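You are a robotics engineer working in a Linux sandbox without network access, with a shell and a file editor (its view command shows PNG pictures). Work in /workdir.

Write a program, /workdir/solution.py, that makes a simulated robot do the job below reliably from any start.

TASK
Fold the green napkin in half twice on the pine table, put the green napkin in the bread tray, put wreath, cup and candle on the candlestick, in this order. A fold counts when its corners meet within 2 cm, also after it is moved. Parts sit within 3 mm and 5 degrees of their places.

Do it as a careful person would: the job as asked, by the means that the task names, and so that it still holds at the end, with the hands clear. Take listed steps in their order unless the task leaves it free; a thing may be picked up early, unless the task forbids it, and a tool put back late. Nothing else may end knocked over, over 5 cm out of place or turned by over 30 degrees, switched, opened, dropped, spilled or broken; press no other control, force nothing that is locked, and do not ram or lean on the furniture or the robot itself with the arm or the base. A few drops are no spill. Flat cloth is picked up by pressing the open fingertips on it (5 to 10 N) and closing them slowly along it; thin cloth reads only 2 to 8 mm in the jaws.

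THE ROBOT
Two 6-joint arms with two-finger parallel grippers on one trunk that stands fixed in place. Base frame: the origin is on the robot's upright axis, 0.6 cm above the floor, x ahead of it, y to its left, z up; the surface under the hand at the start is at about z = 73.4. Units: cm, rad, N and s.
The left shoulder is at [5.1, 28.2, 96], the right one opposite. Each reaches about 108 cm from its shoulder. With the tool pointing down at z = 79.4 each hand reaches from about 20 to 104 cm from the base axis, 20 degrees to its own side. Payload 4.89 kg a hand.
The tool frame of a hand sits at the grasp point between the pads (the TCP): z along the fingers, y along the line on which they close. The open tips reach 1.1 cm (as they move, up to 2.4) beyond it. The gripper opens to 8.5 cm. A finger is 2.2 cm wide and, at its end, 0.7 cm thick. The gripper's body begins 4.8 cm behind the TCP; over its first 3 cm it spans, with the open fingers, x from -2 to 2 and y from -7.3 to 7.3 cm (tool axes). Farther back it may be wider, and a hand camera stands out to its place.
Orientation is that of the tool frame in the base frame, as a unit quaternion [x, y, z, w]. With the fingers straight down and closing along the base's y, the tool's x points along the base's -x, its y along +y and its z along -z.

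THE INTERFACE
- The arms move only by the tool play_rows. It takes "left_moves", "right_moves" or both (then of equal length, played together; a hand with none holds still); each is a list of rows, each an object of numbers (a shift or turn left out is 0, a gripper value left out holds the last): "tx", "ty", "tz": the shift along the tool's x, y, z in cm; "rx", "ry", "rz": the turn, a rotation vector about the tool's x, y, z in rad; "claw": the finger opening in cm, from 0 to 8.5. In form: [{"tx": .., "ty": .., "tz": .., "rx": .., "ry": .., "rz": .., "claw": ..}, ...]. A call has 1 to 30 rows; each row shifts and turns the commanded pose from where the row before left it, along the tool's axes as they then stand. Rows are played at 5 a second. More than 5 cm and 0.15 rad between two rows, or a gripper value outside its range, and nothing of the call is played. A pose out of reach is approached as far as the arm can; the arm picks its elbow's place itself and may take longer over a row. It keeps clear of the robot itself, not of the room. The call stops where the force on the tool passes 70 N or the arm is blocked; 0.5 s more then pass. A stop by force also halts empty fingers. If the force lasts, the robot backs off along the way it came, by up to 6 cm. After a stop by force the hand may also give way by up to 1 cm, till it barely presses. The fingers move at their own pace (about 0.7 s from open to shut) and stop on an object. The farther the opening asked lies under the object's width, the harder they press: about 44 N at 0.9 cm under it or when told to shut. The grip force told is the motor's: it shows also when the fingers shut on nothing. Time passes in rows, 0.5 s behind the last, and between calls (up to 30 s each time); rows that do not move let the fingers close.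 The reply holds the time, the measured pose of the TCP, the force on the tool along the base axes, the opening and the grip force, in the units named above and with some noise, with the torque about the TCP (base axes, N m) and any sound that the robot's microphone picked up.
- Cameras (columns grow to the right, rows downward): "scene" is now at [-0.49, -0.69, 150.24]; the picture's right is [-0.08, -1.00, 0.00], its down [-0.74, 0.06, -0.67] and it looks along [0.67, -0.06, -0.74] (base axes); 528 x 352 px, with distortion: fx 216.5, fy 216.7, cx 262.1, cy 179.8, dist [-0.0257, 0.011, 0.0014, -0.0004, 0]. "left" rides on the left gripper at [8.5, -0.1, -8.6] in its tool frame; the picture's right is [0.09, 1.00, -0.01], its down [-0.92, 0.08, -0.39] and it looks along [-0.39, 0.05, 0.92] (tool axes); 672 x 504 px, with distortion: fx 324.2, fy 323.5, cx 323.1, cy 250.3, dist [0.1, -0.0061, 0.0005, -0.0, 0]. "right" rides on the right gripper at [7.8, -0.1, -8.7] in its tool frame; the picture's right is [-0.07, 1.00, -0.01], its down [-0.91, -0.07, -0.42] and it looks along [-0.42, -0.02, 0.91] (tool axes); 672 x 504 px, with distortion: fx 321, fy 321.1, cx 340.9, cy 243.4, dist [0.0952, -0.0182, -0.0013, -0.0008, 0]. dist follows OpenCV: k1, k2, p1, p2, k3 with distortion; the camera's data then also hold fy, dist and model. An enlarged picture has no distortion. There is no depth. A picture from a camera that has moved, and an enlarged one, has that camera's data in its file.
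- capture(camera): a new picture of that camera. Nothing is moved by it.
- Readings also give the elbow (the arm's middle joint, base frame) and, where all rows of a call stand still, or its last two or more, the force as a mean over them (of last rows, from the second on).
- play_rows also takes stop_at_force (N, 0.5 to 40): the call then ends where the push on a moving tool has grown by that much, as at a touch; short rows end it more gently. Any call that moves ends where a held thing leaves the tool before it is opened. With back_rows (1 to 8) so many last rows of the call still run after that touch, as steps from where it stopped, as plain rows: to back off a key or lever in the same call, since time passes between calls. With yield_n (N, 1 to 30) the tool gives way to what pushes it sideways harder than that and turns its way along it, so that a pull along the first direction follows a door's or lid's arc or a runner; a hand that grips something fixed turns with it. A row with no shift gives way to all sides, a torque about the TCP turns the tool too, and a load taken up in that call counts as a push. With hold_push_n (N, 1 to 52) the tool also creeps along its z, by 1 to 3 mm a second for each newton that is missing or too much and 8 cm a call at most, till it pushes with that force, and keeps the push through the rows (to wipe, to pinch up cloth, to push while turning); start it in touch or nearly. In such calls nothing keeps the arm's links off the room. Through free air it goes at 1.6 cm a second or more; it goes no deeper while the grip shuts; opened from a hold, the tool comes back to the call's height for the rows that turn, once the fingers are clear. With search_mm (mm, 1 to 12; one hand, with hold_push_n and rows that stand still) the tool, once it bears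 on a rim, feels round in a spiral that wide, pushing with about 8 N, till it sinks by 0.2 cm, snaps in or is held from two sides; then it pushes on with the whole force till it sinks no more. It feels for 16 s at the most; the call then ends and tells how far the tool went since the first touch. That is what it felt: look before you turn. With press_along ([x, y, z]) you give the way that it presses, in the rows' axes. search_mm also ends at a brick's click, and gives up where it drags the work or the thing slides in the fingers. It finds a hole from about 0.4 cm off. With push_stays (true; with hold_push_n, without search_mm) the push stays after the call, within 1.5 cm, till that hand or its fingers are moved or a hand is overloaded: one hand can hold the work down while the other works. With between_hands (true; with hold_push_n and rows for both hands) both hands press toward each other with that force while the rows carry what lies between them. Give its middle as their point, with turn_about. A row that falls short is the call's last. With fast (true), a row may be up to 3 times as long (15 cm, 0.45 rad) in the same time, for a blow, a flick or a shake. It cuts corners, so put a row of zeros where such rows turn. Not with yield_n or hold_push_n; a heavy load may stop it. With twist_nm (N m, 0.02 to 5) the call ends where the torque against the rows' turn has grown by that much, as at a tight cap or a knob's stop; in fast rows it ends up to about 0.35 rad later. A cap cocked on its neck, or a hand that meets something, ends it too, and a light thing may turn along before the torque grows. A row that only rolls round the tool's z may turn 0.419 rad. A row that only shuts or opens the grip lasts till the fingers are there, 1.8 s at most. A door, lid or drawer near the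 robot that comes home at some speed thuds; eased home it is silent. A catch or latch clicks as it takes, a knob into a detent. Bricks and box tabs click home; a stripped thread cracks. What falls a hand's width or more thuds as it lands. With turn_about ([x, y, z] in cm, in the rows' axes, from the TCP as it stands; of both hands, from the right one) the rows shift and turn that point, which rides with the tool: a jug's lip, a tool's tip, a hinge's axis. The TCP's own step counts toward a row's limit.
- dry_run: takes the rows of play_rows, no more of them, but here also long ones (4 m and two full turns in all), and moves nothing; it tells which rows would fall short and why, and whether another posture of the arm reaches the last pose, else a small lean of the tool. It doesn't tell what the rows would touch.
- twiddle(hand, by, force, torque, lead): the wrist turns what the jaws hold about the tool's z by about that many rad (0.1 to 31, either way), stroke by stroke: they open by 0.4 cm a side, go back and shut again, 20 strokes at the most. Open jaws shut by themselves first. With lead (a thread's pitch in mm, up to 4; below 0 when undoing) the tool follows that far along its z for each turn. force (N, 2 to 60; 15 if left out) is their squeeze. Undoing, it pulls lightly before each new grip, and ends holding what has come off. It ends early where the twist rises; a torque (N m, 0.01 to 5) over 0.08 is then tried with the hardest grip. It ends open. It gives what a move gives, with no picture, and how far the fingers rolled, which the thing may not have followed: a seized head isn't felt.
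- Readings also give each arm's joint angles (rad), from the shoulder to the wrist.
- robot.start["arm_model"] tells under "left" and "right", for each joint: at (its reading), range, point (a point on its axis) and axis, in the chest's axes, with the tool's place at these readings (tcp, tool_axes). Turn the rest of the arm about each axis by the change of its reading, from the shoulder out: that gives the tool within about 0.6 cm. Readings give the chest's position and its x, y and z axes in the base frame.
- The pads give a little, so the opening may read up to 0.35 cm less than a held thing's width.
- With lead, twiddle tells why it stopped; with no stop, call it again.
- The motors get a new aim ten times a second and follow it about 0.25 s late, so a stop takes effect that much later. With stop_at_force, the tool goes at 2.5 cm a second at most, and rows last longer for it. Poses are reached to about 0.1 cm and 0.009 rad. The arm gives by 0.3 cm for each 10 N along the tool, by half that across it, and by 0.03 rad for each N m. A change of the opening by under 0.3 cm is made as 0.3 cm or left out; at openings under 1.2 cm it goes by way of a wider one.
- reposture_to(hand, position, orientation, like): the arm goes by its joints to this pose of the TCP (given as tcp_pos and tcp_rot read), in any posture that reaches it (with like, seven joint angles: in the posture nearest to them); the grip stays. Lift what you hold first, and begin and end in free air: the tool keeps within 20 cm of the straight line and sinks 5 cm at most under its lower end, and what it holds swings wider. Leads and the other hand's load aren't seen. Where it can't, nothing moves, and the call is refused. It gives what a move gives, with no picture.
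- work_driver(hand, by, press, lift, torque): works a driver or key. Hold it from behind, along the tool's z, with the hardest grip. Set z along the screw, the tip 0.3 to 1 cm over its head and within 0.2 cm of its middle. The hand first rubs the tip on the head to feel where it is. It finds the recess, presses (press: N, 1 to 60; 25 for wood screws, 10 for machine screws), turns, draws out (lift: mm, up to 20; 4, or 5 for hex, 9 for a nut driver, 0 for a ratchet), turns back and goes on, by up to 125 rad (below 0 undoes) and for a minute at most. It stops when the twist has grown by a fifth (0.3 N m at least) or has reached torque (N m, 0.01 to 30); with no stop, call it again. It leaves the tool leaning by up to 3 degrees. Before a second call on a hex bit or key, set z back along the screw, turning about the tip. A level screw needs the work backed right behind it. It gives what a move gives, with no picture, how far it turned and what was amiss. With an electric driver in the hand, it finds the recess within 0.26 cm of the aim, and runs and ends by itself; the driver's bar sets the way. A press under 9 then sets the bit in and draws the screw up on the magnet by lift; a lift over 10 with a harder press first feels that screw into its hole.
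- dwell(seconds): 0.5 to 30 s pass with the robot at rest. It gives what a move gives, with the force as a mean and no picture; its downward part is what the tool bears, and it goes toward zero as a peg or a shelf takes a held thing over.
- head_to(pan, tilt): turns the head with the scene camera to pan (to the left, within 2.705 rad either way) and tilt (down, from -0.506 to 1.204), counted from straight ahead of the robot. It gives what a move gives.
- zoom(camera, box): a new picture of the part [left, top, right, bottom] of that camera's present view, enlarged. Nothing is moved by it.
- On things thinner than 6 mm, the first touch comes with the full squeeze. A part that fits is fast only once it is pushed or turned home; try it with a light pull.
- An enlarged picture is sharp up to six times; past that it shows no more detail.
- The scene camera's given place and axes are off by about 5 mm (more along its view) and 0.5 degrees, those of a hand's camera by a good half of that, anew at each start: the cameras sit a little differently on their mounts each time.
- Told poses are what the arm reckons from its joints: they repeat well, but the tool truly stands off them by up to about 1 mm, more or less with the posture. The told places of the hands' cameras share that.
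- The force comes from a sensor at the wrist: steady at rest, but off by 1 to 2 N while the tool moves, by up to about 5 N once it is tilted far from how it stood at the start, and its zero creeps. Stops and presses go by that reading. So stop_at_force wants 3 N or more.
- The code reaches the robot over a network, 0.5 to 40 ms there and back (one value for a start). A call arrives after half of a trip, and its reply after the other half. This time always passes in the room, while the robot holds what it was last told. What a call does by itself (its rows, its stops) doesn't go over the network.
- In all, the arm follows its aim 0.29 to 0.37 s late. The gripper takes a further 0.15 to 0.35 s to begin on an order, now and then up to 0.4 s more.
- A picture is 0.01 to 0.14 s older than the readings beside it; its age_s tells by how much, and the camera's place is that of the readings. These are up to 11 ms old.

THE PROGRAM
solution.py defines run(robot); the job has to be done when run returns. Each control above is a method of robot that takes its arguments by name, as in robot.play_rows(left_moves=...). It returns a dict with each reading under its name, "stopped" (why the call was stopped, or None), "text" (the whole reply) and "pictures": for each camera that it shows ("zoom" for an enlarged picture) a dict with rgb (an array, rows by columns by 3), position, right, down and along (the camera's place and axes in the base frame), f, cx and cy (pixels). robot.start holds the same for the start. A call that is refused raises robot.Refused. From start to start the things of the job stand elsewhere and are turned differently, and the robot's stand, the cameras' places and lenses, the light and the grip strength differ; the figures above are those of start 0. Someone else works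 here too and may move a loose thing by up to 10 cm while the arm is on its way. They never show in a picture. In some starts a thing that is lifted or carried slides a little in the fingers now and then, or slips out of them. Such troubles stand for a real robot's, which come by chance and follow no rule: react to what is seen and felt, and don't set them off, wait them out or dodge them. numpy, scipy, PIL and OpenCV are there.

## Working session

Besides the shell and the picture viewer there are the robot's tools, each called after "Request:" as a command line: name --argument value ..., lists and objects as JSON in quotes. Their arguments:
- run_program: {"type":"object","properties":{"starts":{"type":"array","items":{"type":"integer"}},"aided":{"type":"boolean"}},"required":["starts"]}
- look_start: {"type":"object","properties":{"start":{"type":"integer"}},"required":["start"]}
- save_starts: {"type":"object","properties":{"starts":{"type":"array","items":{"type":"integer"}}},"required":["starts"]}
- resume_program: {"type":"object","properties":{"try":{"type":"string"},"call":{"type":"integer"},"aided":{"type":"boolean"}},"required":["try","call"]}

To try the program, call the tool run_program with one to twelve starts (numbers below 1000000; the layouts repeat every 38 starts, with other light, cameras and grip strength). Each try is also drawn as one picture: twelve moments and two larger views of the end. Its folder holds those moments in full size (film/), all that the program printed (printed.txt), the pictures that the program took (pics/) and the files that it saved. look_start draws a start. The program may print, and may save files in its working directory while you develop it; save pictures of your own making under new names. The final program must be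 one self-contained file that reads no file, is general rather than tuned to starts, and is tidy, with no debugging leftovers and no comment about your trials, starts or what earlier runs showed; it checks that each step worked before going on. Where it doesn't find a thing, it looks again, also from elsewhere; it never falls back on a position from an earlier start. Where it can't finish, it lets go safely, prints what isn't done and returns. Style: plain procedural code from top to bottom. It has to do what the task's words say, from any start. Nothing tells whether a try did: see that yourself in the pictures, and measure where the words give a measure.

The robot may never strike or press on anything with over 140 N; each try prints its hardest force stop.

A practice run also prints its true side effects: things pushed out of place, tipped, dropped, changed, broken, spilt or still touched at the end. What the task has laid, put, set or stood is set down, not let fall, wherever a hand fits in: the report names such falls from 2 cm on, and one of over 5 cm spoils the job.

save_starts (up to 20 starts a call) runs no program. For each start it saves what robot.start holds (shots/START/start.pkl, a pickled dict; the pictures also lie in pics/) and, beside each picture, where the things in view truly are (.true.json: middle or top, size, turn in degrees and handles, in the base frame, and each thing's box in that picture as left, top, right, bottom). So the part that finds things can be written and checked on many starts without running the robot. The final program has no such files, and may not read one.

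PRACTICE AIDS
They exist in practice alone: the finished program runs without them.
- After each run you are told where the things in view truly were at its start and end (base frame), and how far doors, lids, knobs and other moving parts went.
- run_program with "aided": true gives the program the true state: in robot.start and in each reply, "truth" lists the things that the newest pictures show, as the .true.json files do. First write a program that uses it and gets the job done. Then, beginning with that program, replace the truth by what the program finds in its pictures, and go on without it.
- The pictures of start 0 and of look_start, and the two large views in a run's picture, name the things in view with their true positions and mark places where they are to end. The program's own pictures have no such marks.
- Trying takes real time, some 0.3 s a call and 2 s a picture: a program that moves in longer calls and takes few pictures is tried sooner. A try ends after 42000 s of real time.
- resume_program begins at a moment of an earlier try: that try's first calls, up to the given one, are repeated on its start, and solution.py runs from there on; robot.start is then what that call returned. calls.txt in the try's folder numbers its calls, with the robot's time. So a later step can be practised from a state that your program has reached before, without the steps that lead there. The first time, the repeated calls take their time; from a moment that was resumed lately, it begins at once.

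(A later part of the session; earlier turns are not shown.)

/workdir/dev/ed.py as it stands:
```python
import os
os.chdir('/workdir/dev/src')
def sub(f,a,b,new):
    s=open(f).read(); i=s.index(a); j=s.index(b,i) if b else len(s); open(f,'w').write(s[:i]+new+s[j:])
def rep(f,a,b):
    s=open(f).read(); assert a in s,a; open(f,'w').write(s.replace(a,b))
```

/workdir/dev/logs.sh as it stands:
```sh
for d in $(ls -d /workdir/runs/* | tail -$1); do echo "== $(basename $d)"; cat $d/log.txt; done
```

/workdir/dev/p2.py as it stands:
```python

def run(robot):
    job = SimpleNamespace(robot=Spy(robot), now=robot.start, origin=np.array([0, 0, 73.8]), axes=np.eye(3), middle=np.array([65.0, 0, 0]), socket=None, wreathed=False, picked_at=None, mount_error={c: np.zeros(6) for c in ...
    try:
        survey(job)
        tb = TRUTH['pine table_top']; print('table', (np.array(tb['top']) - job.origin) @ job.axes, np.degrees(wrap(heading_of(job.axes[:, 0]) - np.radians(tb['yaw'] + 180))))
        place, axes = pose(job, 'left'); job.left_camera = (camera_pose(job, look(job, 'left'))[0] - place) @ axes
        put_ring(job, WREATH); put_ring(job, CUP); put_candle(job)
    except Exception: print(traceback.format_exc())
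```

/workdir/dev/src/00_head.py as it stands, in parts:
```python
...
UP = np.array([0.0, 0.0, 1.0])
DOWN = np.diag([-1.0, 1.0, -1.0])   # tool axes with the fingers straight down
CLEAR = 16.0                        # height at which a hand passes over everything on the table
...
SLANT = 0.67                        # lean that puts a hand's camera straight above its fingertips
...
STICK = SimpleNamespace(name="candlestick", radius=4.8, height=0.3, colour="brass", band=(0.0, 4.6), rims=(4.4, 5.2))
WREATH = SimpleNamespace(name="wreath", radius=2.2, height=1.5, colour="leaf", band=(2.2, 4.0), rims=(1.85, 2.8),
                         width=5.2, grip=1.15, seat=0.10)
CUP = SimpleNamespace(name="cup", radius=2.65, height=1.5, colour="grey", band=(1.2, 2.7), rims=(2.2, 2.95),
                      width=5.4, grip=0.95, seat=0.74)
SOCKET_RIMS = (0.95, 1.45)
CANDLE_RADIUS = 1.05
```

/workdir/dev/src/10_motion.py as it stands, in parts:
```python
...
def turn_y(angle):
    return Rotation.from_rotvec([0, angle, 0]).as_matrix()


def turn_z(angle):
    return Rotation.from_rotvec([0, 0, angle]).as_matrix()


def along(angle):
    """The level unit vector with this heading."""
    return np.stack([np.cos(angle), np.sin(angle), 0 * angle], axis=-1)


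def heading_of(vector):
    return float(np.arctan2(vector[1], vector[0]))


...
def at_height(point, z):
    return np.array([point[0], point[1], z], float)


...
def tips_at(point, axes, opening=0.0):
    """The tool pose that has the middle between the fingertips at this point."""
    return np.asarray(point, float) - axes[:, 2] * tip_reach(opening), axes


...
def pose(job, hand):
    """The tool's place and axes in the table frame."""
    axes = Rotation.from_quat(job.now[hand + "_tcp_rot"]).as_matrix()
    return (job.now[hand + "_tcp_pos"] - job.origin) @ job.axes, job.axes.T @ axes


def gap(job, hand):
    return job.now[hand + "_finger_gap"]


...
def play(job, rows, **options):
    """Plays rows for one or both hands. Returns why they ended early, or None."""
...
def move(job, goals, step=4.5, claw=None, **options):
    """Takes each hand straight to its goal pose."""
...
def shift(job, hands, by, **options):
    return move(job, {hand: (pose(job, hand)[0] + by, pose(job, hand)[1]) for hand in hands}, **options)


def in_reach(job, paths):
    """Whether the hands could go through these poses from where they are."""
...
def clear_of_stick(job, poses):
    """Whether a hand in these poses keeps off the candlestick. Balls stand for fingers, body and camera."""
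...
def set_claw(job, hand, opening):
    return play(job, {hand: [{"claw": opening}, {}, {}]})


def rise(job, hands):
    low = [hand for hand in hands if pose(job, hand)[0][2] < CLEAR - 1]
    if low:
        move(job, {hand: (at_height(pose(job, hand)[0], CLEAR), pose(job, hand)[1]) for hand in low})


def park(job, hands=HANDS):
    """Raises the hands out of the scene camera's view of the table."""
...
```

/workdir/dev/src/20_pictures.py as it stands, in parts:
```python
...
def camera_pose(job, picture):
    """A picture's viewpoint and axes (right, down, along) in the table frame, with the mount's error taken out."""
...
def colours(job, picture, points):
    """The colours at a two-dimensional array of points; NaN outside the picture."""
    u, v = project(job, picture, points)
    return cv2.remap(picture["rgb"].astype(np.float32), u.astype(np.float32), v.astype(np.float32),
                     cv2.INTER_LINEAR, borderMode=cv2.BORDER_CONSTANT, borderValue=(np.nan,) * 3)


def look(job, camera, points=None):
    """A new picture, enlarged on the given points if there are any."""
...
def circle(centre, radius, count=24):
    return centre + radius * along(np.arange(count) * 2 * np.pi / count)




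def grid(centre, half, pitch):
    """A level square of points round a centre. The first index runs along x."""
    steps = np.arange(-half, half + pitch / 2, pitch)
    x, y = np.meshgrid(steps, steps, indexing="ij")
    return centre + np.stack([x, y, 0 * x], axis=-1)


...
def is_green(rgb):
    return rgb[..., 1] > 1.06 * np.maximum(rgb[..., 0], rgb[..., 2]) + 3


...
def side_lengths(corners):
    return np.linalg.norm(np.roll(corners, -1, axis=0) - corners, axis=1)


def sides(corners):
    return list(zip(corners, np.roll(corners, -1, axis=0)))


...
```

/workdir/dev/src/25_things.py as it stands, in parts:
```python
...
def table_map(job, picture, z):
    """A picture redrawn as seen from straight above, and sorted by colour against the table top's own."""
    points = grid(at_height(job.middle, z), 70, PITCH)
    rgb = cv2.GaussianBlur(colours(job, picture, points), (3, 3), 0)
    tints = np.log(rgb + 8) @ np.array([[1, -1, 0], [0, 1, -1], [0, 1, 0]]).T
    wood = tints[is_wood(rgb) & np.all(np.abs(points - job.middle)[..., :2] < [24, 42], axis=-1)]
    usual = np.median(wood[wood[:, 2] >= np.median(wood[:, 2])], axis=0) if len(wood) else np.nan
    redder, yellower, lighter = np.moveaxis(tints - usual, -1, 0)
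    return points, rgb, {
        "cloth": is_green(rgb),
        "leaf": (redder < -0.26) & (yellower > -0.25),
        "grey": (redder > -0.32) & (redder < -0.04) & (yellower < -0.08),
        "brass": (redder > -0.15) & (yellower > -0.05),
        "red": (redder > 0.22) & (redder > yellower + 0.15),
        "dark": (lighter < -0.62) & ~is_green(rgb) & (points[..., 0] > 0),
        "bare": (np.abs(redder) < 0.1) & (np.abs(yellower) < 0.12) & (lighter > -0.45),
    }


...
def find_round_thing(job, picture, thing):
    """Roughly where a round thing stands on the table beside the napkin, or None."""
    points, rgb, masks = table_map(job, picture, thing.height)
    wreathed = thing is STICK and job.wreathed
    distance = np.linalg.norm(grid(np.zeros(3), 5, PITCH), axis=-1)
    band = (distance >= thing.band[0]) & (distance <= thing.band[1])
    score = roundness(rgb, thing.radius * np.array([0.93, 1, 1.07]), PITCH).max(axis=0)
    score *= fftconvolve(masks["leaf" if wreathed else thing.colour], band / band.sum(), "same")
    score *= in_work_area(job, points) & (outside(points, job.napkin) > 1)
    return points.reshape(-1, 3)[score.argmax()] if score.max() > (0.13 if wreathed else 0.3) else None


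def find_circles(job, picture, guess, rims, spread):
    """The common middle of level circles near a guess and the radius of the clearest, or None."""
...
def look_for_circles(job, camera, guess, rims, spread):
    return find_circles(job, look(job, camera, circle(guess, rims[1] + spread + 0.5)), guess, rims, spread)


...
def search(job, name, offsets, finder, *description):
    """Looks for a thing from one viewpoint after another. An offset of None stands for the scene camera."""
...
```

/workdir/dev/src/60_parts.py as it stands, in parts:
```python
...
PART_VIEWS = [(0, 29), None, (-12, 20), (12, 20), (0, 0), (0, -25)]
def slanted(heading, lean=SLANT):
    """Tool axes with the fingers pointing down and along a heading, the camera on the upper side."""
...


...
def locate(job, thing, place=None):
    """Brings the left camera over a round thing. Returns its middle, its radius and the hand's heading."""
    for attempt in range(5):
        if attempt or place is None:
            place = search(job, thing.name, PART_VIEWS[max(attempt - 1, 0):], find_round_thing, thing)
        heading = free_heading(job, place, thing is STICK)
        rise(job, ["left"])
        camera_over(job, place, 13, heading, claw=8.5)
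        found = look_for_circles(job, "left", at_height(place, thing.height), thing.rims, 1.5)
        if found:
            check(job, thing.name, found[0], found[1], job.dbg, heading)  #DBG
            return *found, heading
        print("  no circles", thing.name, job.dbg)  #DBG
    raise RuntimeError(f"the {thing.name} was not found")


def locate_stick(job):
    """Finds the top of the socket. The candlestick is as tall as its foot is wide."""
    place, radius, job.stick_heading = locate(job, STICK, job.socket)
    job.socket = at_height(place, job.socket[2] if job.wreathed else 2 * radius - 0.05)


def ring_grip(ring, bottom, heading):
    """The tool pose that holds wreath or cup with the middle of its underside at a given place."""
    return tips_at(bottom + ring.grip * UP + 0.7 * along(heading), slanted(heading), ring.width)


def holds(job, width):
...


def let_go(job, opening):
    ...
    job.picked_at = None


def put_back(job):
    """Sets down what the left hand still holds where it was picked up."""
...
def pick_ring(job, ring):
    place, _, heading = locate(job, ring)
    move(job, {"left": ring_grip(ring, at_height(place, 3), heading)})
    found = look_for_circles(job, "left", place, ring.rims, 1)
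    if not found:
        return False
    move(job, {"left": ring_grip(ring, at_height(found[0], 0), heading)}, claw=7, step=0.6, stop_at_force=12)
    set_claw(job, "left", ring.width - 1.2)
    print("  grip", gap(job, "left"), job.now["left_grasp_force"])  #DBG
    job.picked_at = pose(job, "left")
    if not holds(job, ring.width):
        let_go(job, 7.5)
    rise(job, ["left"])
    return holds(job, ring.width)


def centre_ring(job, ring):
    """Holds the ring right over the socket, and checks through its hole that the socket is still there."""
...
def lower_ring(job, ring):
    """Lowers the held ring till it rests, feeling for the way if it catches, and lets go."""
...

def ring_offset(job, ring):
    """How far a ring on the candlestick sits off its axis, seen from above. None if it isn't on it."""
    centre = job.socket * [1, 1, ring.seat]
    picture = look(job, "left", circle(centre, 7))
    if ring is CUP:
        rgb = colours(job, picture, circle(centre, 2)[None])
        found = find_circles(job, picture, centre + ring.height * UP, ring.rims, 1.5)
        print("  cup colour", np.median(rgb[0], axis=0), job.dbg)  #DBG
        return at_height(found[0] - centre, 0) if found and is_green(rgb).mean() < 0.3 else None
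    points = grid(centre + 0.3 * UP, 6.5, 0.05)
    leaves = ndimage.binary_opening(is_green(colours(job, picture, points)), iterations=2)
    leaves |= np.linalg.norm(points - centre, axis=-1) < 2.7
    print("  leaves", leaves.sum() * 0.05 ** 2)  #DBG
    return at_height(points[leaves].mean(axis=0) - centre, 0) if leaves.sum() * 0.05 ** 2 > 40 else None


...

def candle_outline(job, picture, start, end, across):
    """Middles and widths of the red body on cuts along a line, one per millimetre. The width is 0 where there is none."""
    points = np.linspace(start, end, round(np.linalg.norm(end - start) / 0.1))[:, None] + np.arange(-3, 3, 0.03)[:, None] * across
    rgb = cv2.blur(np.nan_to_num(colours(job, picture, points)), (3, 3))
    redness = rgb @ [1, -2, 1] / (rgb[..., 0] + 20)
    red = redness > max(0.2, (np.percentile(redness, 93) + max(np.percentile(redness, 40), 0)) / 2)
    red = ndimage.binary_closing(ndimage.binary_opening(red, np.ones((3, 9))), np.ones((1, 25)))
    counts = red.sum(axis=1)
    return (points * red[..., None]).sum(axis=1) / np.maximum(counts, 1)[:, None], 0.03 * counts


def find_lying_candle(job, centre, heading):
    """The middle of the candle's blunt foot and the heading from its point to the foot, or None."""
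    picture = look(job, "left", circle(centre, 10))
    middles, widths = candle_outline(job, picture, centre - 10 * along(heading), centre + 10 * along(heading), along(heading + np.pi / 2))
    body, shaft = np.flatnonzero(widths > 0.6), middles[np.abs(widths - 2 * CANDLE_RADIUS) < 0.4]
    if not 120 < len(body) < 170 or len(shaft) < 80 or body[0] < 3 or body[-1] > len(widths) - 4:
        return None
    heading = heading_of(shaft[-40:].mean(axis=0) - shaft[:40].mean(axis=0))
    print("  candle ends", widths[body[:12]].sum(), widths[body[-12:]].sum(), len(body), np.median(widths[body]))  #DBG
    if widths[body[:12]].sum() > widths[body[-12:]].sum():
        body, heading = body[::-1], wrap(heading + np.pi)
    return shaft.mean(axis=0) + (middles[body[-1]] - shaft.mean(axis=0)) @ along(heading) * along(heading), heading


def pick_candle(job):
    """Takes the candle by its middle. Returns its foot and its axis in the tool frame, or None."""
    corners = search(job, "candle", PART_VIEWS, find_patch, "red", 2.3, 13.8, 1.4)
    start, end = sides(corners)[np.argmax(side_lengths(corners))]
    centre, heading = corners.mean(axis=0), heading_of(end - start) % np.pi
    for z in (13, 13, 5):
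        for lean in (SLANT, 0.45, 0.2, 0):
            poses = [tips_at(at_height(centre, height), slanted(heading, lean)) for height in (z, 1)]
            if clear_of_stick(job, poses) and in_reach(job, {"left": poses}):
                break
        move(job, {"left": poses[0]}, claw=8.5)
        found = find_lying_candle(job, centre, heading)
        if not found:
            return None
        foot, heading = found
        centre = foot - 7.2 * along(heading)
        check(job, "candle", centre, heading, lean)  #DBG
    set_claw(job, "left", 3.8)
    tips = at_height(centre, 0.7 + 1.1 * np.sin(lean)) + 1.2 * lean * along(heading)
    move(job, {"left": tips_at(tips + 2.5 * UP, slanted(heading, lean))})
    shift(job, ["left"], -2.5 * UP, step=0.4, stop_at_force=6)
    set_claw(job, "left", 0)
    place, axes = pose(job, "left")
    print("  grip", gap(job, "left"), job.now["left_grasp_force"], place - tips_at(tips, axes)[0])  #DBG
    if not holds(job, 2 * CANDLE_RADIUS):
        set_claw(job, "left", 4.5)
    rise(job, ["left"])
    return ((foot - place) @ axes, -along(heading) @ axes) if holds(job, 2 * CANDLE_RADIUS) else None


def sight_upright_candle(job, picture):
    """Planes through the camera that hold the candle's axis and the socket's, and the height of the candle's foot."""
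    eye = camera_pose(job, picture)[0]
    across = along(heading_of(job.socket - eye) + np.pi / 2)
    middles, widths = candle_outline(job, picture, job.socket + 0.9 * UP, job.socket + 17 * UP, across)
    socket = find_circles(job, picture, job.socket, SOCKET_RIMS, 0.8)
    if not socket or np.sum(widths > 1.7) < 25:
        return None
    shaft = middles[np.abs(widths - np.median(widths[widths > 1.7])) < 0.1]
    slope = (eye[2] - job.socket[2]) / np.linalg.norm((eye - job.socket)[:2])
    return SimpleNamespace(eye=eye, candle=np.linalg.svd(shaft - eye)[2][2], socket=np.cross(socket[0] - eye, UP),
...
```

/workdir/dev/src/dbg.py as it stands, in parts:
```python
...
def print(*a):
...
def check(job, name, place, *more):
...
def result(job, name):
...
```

```bash
cd /workdir/dev; python3 - <<'E'
exec(open('/workdir/dev/ed.py').read())
rep('25_things.py','"grey": (redder > -0.32) & (redder < -0.04) & (yellower < -0.08),','"grey": (redder < -0.04) & (redder + yellower < -0.15) & ~is_green(rgb),')
rep('25_things.py','''    return points.reshape(-1, 3)[score.argmax()] if''','''    if thing is not STICK:
        score *= np.linalg.norm((points - job.socket)[..., :2], axis=-1) > 3
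    return points.reshape(-1, 3)[score.argmax()] if''')
rep('10_motion.py','def rise(job, hands):','def rise(job, hands, **options):')
rep('10_motion.py','pose(job, hand)[1]) for hand in low})','pose(job, hand)[1]) for hand in low}, **options)')
f='60_parts.py'
sub(f,'def locate_stick','def ring_grip','''def locate_stick(job):
    """Finds the top of the socket. The candlestick is as tall as its foot is wide."""
    place, radius, job.stick_heading = locate(job, STICK, job.socket)
    if not job.wreathed:
        job.socket = at_height(place, 2 * radius - 0.08)
    elif np.linalg.norm((place - job.socket)[:2]) > 0.2:   # the bare foot gave the finer measure
        job.socket = at_height(place, job.socket[2])


''')
rep(f,'''        rise(job, ["left"])
        move(job, {"left": (at_height(job.picked_at[0], pose(job, "left")[0][2]), job.picked_at[1])})''','''        for place, axes in (pose(job, "left"), job.picked_at):
            move(job, {"left": (at_height(place, CLEAR + 8), axes)}, step=3)''')
rep(f,'''        let_go(job, 7.5)
    rise(job, ["left"])''','''        let_go(job, 7.5)
    rise(job, ["left"], step=2)''')
sub(f,'def ring_offset','def candle_outline','''def fit_ring(job, ring):
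    """One try at taking wreath or cup from the table to its seat."""
    if pick_ring(job, ring) and centre_ring(job, ring):
        lower_ring(job, ring)
    put_back(job)


def wreath_offset(job):
    """How far the wreath sits off the candlestick's axis, seen from above. None if it isn't on it."""
    centre = job.socket * [1, 1, WREATH.seat] + 0.3 * UP
    points = grid(centre, 6.5, 0.05)
    distance = np.linalg.norm(points - centre, axis=-1)
    leaves = is_green(cv2.blur(colours(job, look(job, "left", circle(centre, 7)), points), (3, 3)))
    leaves = ndimage.binary_opening(leaves, iterations=2) & (distance < 6.3) | (distance < 2.3)
    print("  leaves", leaves.sum() * 0.05 ** 2)  #DBG
    return at_height(points[leaves].mean(axis=0) - centre, 0) if leaves.sum() * 0.05 ** 2 > 35 else None


def put_wreath(job):
    nudges = 0
    for _ in range(8):
        locate_stick(job)
        offset = wreath_offset(job)
        if offset is None:
            fit_ring(job, WREATH)
            continue
        job.wreathed = True
        print("  offset", offset); result(job, "wreath")  #DBG
        if np.linalg.norm(offset) < (0.2, 0.24, 0.3)[min(nudges, 2)]:
            return
        move(job, {"left": ring_grip(WREATH, job.socket + offset, job.stick_heading)}, claw=7.5)
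        shift(job, ["left"], (WREATH.seat - 1) * job.socket[2] * UP, step=0.5, stop_at_force=8)
        set_claw(job, "left", WREATH.width - 1.2)
        shift(job, ["left"], 0.6 * UP - offset, step=0.3)
        lower_ring(job, WREATH)
        nudges += 1
    raise RuntimeError("the wreath does not sit in its place")


def cup_is_seated(job):
    """Whether the scene camera finds the cup's rim round the socket at the height of its seat."""
    park(job)
    rim = job.socket * [1, 1, CUP.seat] + CUP.height * UP
    found = look_for_circles(job, "scene", rim, CUP.rims, 1.5)
    print("  cup rim", found and found[0] - rim, job.dbg); result(job, "cup")  #DBG
    return bool(found) and np.linalg.norm(found[0] - rim) < 0.7


def put_cup(job):
    for _ in range(5):
        fit_ring(job, CUP)
        if cup_is_seated(job):
            return
        locate_stick(job)
        if cup_is_seated(job):
            return
    raise RuntimeError("the cup does not sit in its place")


''')
sub(f,'def pick_candle',None,'''def pick_candle(job):
    """Takes the candle by its middle. Returns its foot and its axis in the tool frame, or None."""
    corners = search(job, "candle", PART_VIEWS, find_patch, "red", 2.3, 13.8, 1.4)
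    start, end = sides(corners)[np.argmax(side_lengths(corners))]
    centre, heading = corners.mean(axis=0), heading_of(end - start) % np.pi
    for z in (13, 13, 5):
        for lean in (SLANT, 0.45, 0.2, 0):
            poses = [tips_at(at_height(centre, height), slanted(heading, lean)) for height in (z, 1)]
            if clear_of_stick(job, poses) and in_reach(job, {"left": poses}):
                break
        move(job, {"left": poses[0]}, claw=8.5)
        found = find_lying_candle(job, centre, heading)
        if not found:
            return None
        foot, heading = found
        centre = foot - 7.2 * along(heading)
    check(job, "candle", centre, heading, lean)  #DBG
    set_claw(job, "left", 3.8)
    tips = at_height(centre, 0.7 + 1.1 * np.sin(lean)) + 1.2 * lean * along(heading)
    move(job, {"left": tips_at(tips + 2.5 * UP, slanted(heading, lean))})
    shift(job, ["left"], -2.5 * UP, step=0.4, stop_at_force=6)
    set_claw(job, "left", 0)
    place, axes = job.picked_at = pose(job, "left")
    print("  grip", gap(job, "left"), job.now["left_grasp_force"], place - tips_at(tips, axes)[0])  #DBG
    if not holds(job, CANDLE_WIDTH):
        let_go(job, min(gap(job, "left") + 2, 8.5))
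    rise(job, ["left"], step=2)
    return SimpleNamespace(foot=(foot - place) @ axes, axis=-along(heading) @ axes) if holds(job, CANDLE_WIDTH) else None


def sight_candle(job, picture):
    """The plane through the camera that holds the upright candle's axis, and the heights of its ends. Or None."""
    eye = camera_pose(job, picture)[0]
    across = along(heading_of(job.socket - eye) + np.pi / 2)
    middles, widths = candle_outline(job, picture, job.socket + UP, job.socket + 18 * UP, across)
    full = np.abs(widths - CANDLE_WIDTH) < 0.35
    if full.sum() < 25:
        return None
    shaft = middles[np.abs(widths - np.median(widths[full])) < 0.1]
    slope = (eye[2] - job.socket[2]) / np.linalg.norm((eye - job.socket)[:2])
    heights = middles[widths > 0.6, 2]
    return SimpleNamespace(eye=eye, normal=np.linalg.svd(shaft - eye)[2][2],
                           foot=heights[0] + 0.42 * CANDLE_WIDTH * slope, top=heights[-1])


def crossing(eyes, normals, z):
    """The point at this height on two planes."""
    return np.linalg.solve([*normals, UP], [normals[0] @ eyes[0], normals[1] @ eyes[1], z])


def measure_candle(job):
    """The upright candle's foot, axis and top height, and the socket if it shows, from two cameras. Or None."""
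    column = np.vstack([circle(job.socket - UP, 3), circle(job.socket + 17 * UP, 3)])
    pictures = [look(job, camera, column) for camera in ("left", "scene")]
    views = [sight_candle(job, picture) for picture in pictures]
    if not all(views):
        print("  views", views)  #DBG
        return None
    eyes = [view.eye for view in views]
    foot, above = (crossing(eyes, [view.normal for view in views], views[1].foot + z) for z in (0, 1))
    rims = [find_circles(job, picture, job.socket, SOCKET_RIMS, 0.8) for picture in pictures]
    socket = None
    if all(rims):
        socket = crossing(eyes, [np.cross(rim[0] - eye, UP) for rim, eye in zip(rims, eyes)], job.socket[2])
    print("  candle off", foot - job.socket, np.degrees(above - foot)[:2], views[0].foot - views[1].foot, "top", views[1].top - job.socket[2], "socket", socket is not None and socket - job.socket); result(job, "candle")  #DBG
    return SimpleNamespace(foot=foot, axis=(above - foot) / np.linalg.norm(above - foot), top=views[1].top, socket=socket)


def line_up_candle(job, held):
    """Turns the candle upright and brings its foot right over the socket."""
    for heading in (-0.9, -0.7, -0.5, -0.3, -0.1):
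        axes = turn_z(heading) @ turn_y(np.arcsin(-held.axis[2]) - np.pi / 2) @ DOWN
        if in_reach(job, {"left": [(job.socket + z * UP - axes @ held.foot, axes) for z in (5, -3)]}):
            break
    shift(job, ["left"], 7 * UP, step=3)
    move(job, {"left": (job.socket + 5 * UP - axes @ held.foot, axes)}, step=3)
    for _ in range(5):
        if not holds(job, CANDLE_WIDTH):
            return False
        move(job, {"left": (job.socket + 2.5 * UP - axes @ held.foot, axes)}, step=0.5, stop_at_force=6)
        seen = measure_candle(job)
        if not seen or seen.socket is None:
            return False
        job.socket = seen.socket
        place, axes = pose(job, "left")
        held.foot, held.axis = (seen.foot - place) @ axes, seen.axis @ axes
        error = np.linalg.norm((seen.foot - job.socket)[:2])
        if error < 0.06 and np.linalg.norm(seen.axis[:2]) < 0.02:
            break
        axes = Rotation.from_rotvec(np.cross(seen.axis, UP)).as_matrix() @ axes
    return error < 0.3


def push_candle_home(job, held):
    """Lowers the candle into the socket, presses it to the bottom and lets go."""
    place, axes = pose(job, "left")
    level = job.socket[2] - (axes @ held.foot)[2]   # the tool's height when the foot is at the socket's rim
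    shift(job, ["left"], (level - 3.3 - place[2]) * UP, step=0.25, stop_at_force=4)
    print("  depth", level - pose(job, "left")[0][2])  #DBG
    feel = {"search_mm": 5} if level - pose(job, "left")[0][2] < 0.8 else {}
    if holds(job, CANDLE_WIDTH):
        play(job, {"left": [{}] * 4}, hold_push_n=18, press_along=(-UP @ axes).tolist(), **feel)
    print("  depth", level - pose(job, "left")[0][2]); result(job, "candle")  #DBG
    if level - pose(job, "left")[0][2] > 1.8 or not holds(job, CANDLE_WIDTH):
        let_go(job, 6)
        shift(job, ["left"], 2 * UP - 7 * along(heading_of(axes[:, 2])), step=2, claw=8.5)


def candle_stands(job):
    seen = measure_candle(job)
    return bool(seen) and np.linalg.norm(seen.axis[:2]) < 0.085 and abs(seen.top / job.socket[2] - 2.2) < 0.08


def put_candle(job):
    for _ in range(5):
        held = pick_candle(job)
        if held and line_up_candle(job, held):
            push_candle_home(job, held)
            if not job.picked_at and candle_stands(job):
                return
        put_back(job)
        locate_stick(job)
    raise RuntimeError("the candle does not stand in the socket")
''')
rep(f,'2 * CANDLE_RADIUS','CANDLE_WIDTH'); rep('00_head.py','CANDLE_RADIUS = 1.05','CANDLE_WIDTH = 2.1')
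rep(f,'''    print("  candle ends", widths[body[:12]].sum(), widths[body[-12:]].sum(), len(body), np.median(widths[body]))  #DBG\n''','')
E
sh mk.sh ../p2.py
```

```text
(no output)
```

Request:
run_program --starts '[23,28,15]' --aided true

```text
start 23: the program ran to its end; ended at 30 s after 29 calls; force stops 0; side effects: none; picture: runs/022_start23/film.png
truly, at the start (base frame, cm): green napkin middle [69.9, -6.3, 73.8], its own corners [[51.0, 14.7, 73.8], [48.9, -25.2, 73.8], [88.9, -27.3, 73.8], [91.0, 12.6, 73.8]], 100% lying open; pine table top [77.2, -57.7, 73.8], turned 177.0 degrees; bread tray top [65.9, -44.0, 74.4], turned -87.0 degrees; brass candlestick middle [97.0, 19.3, 78.7], turned 85.0 degrees; leaf wreath middle [77.5, 27.7, 74.6], turned -101.0 degrees; drip cup middle [80.8, 17.1, 74.6], turned 71.0 degrees; red candle middle [64.6, 23.0, 75.2], turned -160.0 degrees; candle rest middle [64.4, 23.3, 74.3], turned -69.0 degrees
truly, at the end (base frame, cm): green napkin middle [69.9, -6.3, 73.8], its own corners [[51.0, 14.7, 73.8], [48.9, -25.2, 73.8], [88.9, -27.3, 73.8], [91.0, 12.6, 73.8]], 100% lying open; pine table top [77.2, -57.7, 73.8], turned 177.0 degrees; bread tray top [65.9, -44.0, 74.4], turned -87.0 degrees; brass candlestick middle [97.0, 19.3, 78.7], turned 85.0 degrees; leaf wreath middle [77.5, 27.7, 74.6], turned -101.0 degrees; drip cup middle [80.8, 17.1, 74.6], turned 71.0 degrees; red candle middle [64.6, 23.0, 75.2], turned -160.0 degrees

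start 28: the program ran to its end; ended at 30 s after 29 calls; force stops 0; side effects: none; picture: runs/022_start28/film.png
truly, at the start (base frame, cm): green napkin middle [66.6, 4.6, 74.9], its own corners [[47.7, 25.6, 74.9], [45.6, -14.4, 74.9], [85.6, -16.4, 74.9], [87.6, 23.5, 74.9]], 100% lying open; pine table top [74.0, -46.9, 74.9], turned 177.0 degrees; bread tray top [69.9, -31.3, 75.5], turned -90.0 degrees; brass candlestick middle [74.5, 31.8, 79.6], turned 102.0 degrees; leaf wreath middle [62.9, 37.7, 75.7], turned -98.0 degrees; drip cup middle [59.9, 28.5, 75.7], turned 90.0 degrees; red candle middle [47.2, 37.1, 76.3], turned 96.0 degrees; bread tray middle [69.9, -31.3, 76.2], turned -90.0 degrees; candle rest middle [47.2, 37.5, 75.4], turned -84.0 degrees
truly, at the end (base frame, cm): green napkin middle [66.6, 4.6, 74.9], its own corners [[47.7, 25.6, 74.9], [45.6, -14.4, 74.9], [85.6, -16.4, 74.9], [87.6, 23.5, 74.9]], 100% lying open; pine table top [74.0, -46.9, 74.9], turned 177.0 degrees; bread tray top [69.9, -31.3, 75.5], turned -90.0 degrees; brass candlestick middle [74.5, 31.8, 79.6], turned 102.0 degrees; leaf wreath middle [62.9, 37.7, 75.7], turned -98.0 degrees; drip cup middle [59.9, 28.5, 75.7], turned 90.0 degrees; red candle middle [47.2, 37.1, 76.3], turned 96.0 degrees

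start 15: the program ran to its end; ended at 28 s after 29 calls; force stops 0; side effects: none; picture: runs/022_start15/film.png
truly, at the start (base frame, cm): green napkin middle [65.1, -1.2, 74.7], its own corners [[46.1, 19.8, 74.7], [44.2, -20.2, 74.7], [84.1, -22.1, 74.7], [86.1, 17.8, 74.7]], 100% lying open; pine table top [71.5, -50.3, 74.7], turned 178.0 degrees; bread tray top [67.1, -37.3, 75.3], turned -85.0 degrees; brass candlestick middle [78.3, 38.3, 79.6], turned 20.0 degrees; leaf wreath middle [61.3, 36.7, 75.5], turned 84.0 degrees; drip cup middle [62.8, 27.4, 75.5], turned 175.0 degrees; red candle middle [47.7, 33.1, 76.0], turned -11.0 degrees; candle rest middle [49.0, 33.3, 75.2], turned -155.0 degrees; bread tray middle [67.1, -37.3, 76.0], turned -85.0 degrees
truly, at the end (base frame, cm): green napkin middle [65.1, -1.2, 74.7], its own corners [[46.1, 19.8, 74.7], [44.2, -20.2, 74.7], [84.1, -22.1, 74.7], [86.1, 17.8, 74.7]], 100% lying open; pine table top [71.5, -50.3, 74.7], turned 178.0 degrees; bread tray top [67.1, -37.3, 75.3], turned -85.0 degrees; brass candlestick middle [78.3, 38.3, 79.6], turned 20.0 degrees; leaf wreath middle [61.3, 36.7, 75.5], turned 84.0 degrees; drip cup middle [62.8, 27.4, 75.5], turned 175.0 degrees; red candle middle [47.7, 33.1, 76.0], turned -11.0 degrees; candle rest middle [49.0, 33.3, 75.2], turned -155.0 degrees
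```

```bash
cd /workdir/dev; sh logs.sh 3
```

```text
== 022_start15
calib 742 0.04
table [35.0, -47.91, 0.01] 0.11
Traceback (most recent call last):
  File "solution.py", line 885, in run
    put_ring(job, WREATH); put_ring(job, CUP); put_candle(job)
    ^^^^^^^^
NameError: name 'put_ring' is not defined. Did you mean: 'fit_ring'?

== 022_start23
calib 776 0.03
table [35.1, -53.45, 0.07] -0.09
Traceback (most recent call last):
  File "solution.py", line 885, in run
    put_ring(job, WREATH); put_ring(job, CUP); put_candle(job)
    ^^^^^^^^
NameError: name 'put_ring' is not defined. Did you mean: 'fit_ring'?

== 022_start28
calib 721 0.03
table [35.02, -43.07, 0.0] 0.08
Traceback (most recent call last):
  File "solution.py", line 885, in run
    put_ring(job, WREATH); put_ring(job, CUP); put_candle(job)
    ^^^^^^^^
NameError: name 'put_ring' is not defined. Did you mean: 'fit_ring'?
```

```bash
cd /workdir/dev && ls -la . src && cat mk.sh logs.sh p2.py && cat src/00_head.py src/10_motion.py
```

```text
.:
total 11636
drwxr-xr-x 3 agent agent    4096 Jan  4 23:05 .
drwxr-xr-x 8 agent agent    4096 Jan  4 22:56 ..
-rw-r--r-- 1 agent agent    2016 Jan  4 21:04 all.txt
-rw-r--r-- 1 agent agent    6915 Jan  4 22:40 c1.py
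-rw-r--r-- 1 agent agent    1418 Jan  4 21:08 e1.py
-rw-r--r-- 1 agent agent    3401 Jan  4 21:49 e10.py
-rw-r--r-- 1 agent agent    4956 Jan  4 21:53 e11.py
-rw-r--r-- 1 agent agent     226 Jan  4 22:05 e12.py
-rw-r--r-- 1 agent agent    1775 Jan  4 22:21 e13.py
-rw-r--r-- 1 agent agent     595 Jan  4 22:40 e14.py
-rw-r--r-- 1 agent agent    2348 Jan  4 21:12 e2.py
-rw-r--r-- 1 agent agent    1557 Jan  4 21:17 e3.py
-rw-r--r-- 1 agent agent    2052 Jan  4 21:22 e4.py
-rw-r--r-- 1 agent agent    2024 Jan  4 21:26 e5.py
-rw-r--r-- 1 agent agent    3429 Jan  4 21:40 e6.py
-rw-r--r-- 1 agent agent    4469 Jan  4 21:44 e7.py
-rw-r--r-- 1 agent agent     842 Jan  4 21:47 e8.py
-rw-r--r-- 1 agent agent    1324 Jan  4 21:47 e9.py
-rw-r--r-- 1 agent agent     252 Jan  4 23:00 ed.py
-rw-r--r-- 1 agent agent     725 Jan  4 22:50 geo.py
-rw-r--r-- 1 agent agent    1541 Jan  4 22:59 ld.py
-rw-r--r-- 1 agent agent    4350 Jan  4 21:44 lib0.py
-rw-r--r-- 1 agent agent    3179 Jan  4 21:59 lib1.py
-rw-r--r-- 1 agent agent      96 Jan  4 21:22 logs.sh
-rw-r--r-- 1 agent agent 3284101 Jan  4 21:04 m0.png
-rw-r--r-- 1 agent agent 3310939 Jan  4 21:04 m12.png
-rw-r--r-- 1 agent agent 3280956 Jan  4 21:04 m24.png
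-rw-r--r-- 1 agent agent     664 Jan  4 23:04 m3.py
-rw-r--r-- 1 agent agent  533427 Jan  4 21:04 m36.png
-rw-r--r-- 1 agent agent     168 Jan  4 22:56 mk.sh
-rw-r--r-- 1 agent agent     752 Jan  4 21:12 mont.py
-rw-r--r-- 1 agent agent     997 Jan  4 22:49 mont2.py
-rw-r--r-- 1 agent agent    6316 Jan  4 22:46 p1.py
-rw-r--r-- 1 agent agent     698 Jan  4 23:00 p2.py
drwxr-xr-x 2 agent agent    4096 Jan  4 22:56 src
-rw-r--r-- 1 agent agent    1185 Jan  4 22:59 t_c.py
-rw-r--r-- 1 agent agent    1112 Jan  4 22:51 t_cal.py
-rw-r--r-- 1 agent agent     615 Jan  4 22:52 t_col.py
-rw-r--r-- 1 agent agent     992 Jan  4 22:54 t_col2.py
-rw-r--r-- 1 agent agent    1699 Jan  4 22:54 t_det.py
-rw-r--r-- 1 agent agent    1375 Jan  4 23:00 t_e.py
-rw-r--r-- 1 agent agent     622 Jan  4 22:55 t_k.py
-rw-r--r-- 1 agent agent     793 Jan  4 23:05 t_x.py
-rw-r--r-- 1 agent agent     352 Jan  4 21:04 tr.py
-rw-r--r-- 1 agent agent 1307793 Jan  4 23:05 v.png

src:
total 64
drwxr-xr-x 2 agent agent  4096 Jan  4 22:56 .
drwxr-xr-x 3 agent agent  4096 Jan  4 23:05 ..
-rw-r--r-- 1 agent agent  1668 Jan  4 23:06 00_head.py
-rw-r--r-- 1 agent agent  5964 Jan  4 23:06 10_motion.py
-rw-r--r-- 1 agent agent  4358 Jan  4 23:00 20_pictures.py
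-rw-r--r-- 1 agent agent  5599 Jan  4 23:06 25_things.py
-rw-r--r-- 1 agent agent  5327 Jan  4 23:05 30_survey.py
-rw-r--r-- 1 agent agent 15750 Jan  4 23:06 60_parts.py
-rw-r--r-- 1 agent agent  2696 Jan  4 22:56 dbg.py
cd /workdir/dev/src; cat [0-8]*.py dbg.py $1 > /workdir/solution.py; python3 -m pyflakes /workdir/solution.py 2>/dev/null || python3 -m py_compile /workdir/solution.py
for d in $(ls -d /workdir/runs/* | tail -$1); do echo "== $(basename $d)"; cat $d/log.txt; done

def run(robot):
    job = SimpleNamespace(robot=Spy(robot), now=robot.start, origin=np.array([0, 0, 73.8]), axes=np.eye(3), middle=np.array([65.0, 0, 0]), socket=None, wreathed=False, picked_at=None, mount_error={c: np.zeros(6) for c in ('scene',) + HANDS})
    try:
        survey(job)
        tb = TRUTH['pine table_top']; print('table', (np.array(tb['top']) - job.origin) @ job.axes, np.degrees(wrap(heading_of(job.axes[:, 0]) - np.radians(tb['yaw'] + 180))))
        place, axes = pose(job, 'left'); job.left_camera = (camera_pose(job, look(job, 'left'))[0] - place) @ axes
        put_ring(job, WREATH); put_ring(job, CUP); put_candle(job)
    except Exception: print(traceback.format_exc())
"""Folds the napkin twice, lays it in the tray, and puts wreath, cup and candle on the candlestick.

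Lengths are in cm and angles in rad. Places are given in the table frame: its origin lies on the
near edge of the table top, x points across the table away from the robot, y to the left, z up.
"""
from types import SimpleNamespace

import cv2
import numpy as np
from scipy import ndimage
from scipy.optimize import least_squares
from scipy.signal import fftconvolve
from scipy.spatial.transform import Rotation

HANDS = ("left", "right")
SIDE = {"left": 1, "right": -1}
UP = np.array([0.0, 0.0, 1.0])
DOWN = np.diag([-1.0, 1.0, -1.0])   # tool axes with the fingers straight down
CLEAR = 16.0                        # height at which a hand passes over everything on the table
PITCH = 0.25                        # spacing of the points on a map of the table
SLANT = 0.67                        # lean that puts a hand's camera straight above its fingertips

# Nominal shapes. A round thing is known by a circle (radius, height) and by its colour in a band of radii;
# all its circular edges lie in the range of rims. A seat's height is a share of the candlestick's.
STICK = SimpleNamespace(name="candlestick", radius=4.8, height=0.3, colour="brass", band=(0.0, 4.6), rims=(4.4, 5.2))
WREATH = SimpleNamespace(name="wreath", radius=2.2, height=1.5, colour="leaf", band=(2.2, 4.0), rims=(1.85, 2.8),
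                         width=5.2, grip=1.15, seat=0.10)
CUP = SimpleNamespace(name="cup", radius=2.65, height=1.5, colour="grey", band=(1.2, 2.7), rims=(2.2, 2.95),
                      width=5.4, grip=0.95, seat=0.74)
SOCKET_RIMS = (0.95, 1.45)
CANDLE_WIDTH = 2.1
# ---------------------------------------------------------------- geometry

def turn_x(angle):
    return Rotation.from_rotvec([angle, 0, 0]).as_matrix()


def turn_y(angle):
    return Rotation.from_rotvec([0, angle, 0]).as_matrix()


def turn_z(angle):
    return Rotation.from_rotvec([0, 0, angle]).as_matrix()


def along(angle):
    """The level unit vector with this heading."""
    return np.stack([np.cos(angle), np.sin(angle), 0 * angle], axis=-1)


def heading_of(vector):
    return float(np.arctan2(vector[1], vector[0]))


def wrap(angle, period=2 * np.pi):
    return (angle + period / 2) % period - period / 2


def at_height(point, z):
    return np.array([point[0], point[1], z], float)


def lean_and_yaw(axes):
    """Tool axes as a lean from straight down (two numbers) and a yaw."""
    pivot = np.cross(UP, -axes[:, 2])
    sine = np.linalg.norm(pivot)
    lean = pivot / max(sine, 1e-9) * np.arctan2(sine, -axes[2, 2])
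    level = Rotation.from_rotvec(-lean).as_matrix() @ axes @ DOWN
    return np.array([lean[0], lean[1], heading_of(level[:, 0])])


def between(start, end, share):
    """A pose on the way between two others. The yaw never passes the wrist's stop."""
    a, b = lean_and_yaw(start[1]), lean_and_yaw(end[1])
    lean_x, lean_y, yaw = a + share * (b - a)
    axes = Rotation.from_rotvec([lean_x, lean_y, 0]).as_matrix() @ turn_z(yaw) @ DOWN
    return start[0] + share * (end[0] - start[0]), axes


def tip_reach(opening):
    return float(np.interp(opening, [0, 2, 4, 6, 8.5], [2.46, 2.47, 2.31, 1.95, 1.15]))


def tips_at(point, axes, opening=0.0):
    """The tool pose that has the middle between the fingertips at this point."""
    return np.asarray(point, float) - axes[:, 2] * tip_reach(opening), axes


# ---------------------------------------------------------------- moving

def pose(job, hand):
    """The tool's place and axes in the table frame."""
    axes = Rotation.from_quat(job.now[hand + "_tcp_rot"]).as_matrix()
    return (job.now[hand + "_tcp_pos"] - job.origin) @ job.axes, job.axes.T @ axes


def gap(job, hand):
    return job.now[hand + "_finger_gap"]


def rows_through(start, poses, claws):
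    rows = []
    for goal, claw in zip(poses, claws):
        shift = (goal[0] - start[0]) @ start[1]
        turn = Rotation.from_matrix(start[1].T @ goal[1]).as_rotvec()
        row = dict(zip(("tx", "ty", "tz", "rx", "ry", "rz"), map(float, [*shift, *turn])))
        if claw is not None:
            row["claw"] = float(claw)
        rows.append(row)
        start = goal
    return rows


def play(job, rows, **options):
    """Plays rows for one or both hands. Returns why they ended early, or None."""
    for first in range(0, len(next(iter(rows.values()))), 30):
        moves = {hand + "_moves": some[first:first + 30] for hand, some in rows.items()}
        job.now = job.robot.play_rows(**moves, **options)
        if job.now["stopped"]:
            return job.now["stopped"]
        if "out of reach" in job.now["text"]:
            return "out of reach"
    return None


def follow(job, paths, claws=None, **options):
    """Takes each hand through its list of poses, one row for each."""
    rows = {}
    for hand, poses in paths.items():
        openings = claws if isinstance(claws, list) else [claws] * len(poses)
        rows[hand] = rows_through(pose(job, hand), poses, openings)
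    return play(job, rows, **options)


def move(job, goals, step=4.5, claw=None, **options):
    """Takes each hand straight to its goal pose."""
    count = 1
    for hand, goal in goals.items():
        way = [between(pose(job, hand), goal, k / 8) for k in range(9)]
        turn = 8 * max(Rotation.from_matrix(a[1].T @ b[1]).magnitude() for a, b in zip(way, way[1:]))
        length = np.linalg.norm(way[-1][0] - way[0][0])
        count = max(count, int(np.ceil(length / step)), int(np.ceil(turn / 0.14)))
    paths = {hand: [between(pose(job, hand), goal, (k + 1) / count) for k in range(count)]
             for hand, goal in goals.items()}
    return follow(job, paths, claw, **options)


def shift(job, hands, by, **options):
    return move(job, {hand: (pose(job, hand)[0] + by, pose(job, hand)[1]) for hand in hands}, **options)


def in_reach(job, paths):
    """Whether the hands could go through these poses from where they are."""
    moves = {}
    for hand, poses in paths.items():
        way = [pose(job, hand)]
        for goal in poses:
            way += [between(way[-1], goal, share) for share in (1 / 3, 2 / 3, 1)]
        moves[hand + "_moves"] = rows_through(way[0], way[1:], [None] * len(way))
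    return "fall short" not in job.robot.dry_run(**moves)["text"]


def clear_of_stick(job, poses):
    """Whether a hand in these poses keeps off the candlestick. Balls stand for fingers, body and camera."""
    balls = np.array([[0, 0, 0, 3], [0, 4, -5, 3], [0, -4, -5, 3], [0, 0, -10, 4.5], [0, 0, -17, 5.5], [8.7, 0, -9.7, 2.6]])
    for place, axes in poses:
        centres = place + balls[:, :3] @ axes.T - job.socket
        centres[:, 2] = np.maximum(centres[:, 2], 0)
        if np.any(np.linalg.norm(centres, axis=1) < balls[:, 3] + 2.8):
            return False
    return True


def set_claw(job, hand, opening):
    return play(job, {hand: [{"claw": opening}, {}, {}]})


def rise(job, hands, **options):
    low = [hand for hand in hands if pose(job, hand)[0][2] < CLEAR - 1]
    if low:
        move(job, {hand: (at_height(pose(job, hand)[0], CLEAR), pose(job, hand)[1]) for hand in low}, **options)


def park(job, hands=HANDS):
    """Raises the hands out of the scene camera's view of the table."""
    rise(job, hands)
    goals = {}
    for hand in hands:
        place = at_height((np.array([52.0, 27.0 * SIDE[hand], 0]) - job.origin) @ job.axes, 45)
        if np.linalg.norm(place - pose(job, hand)[0]) > 3:
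            goals[hand] = place, turn_z(np.clip(lean_and_yaw(pose(job, hand)[1])[2], -2.2, 2.2)) @ DOWN
    if goals:
        move(job, goals)
```

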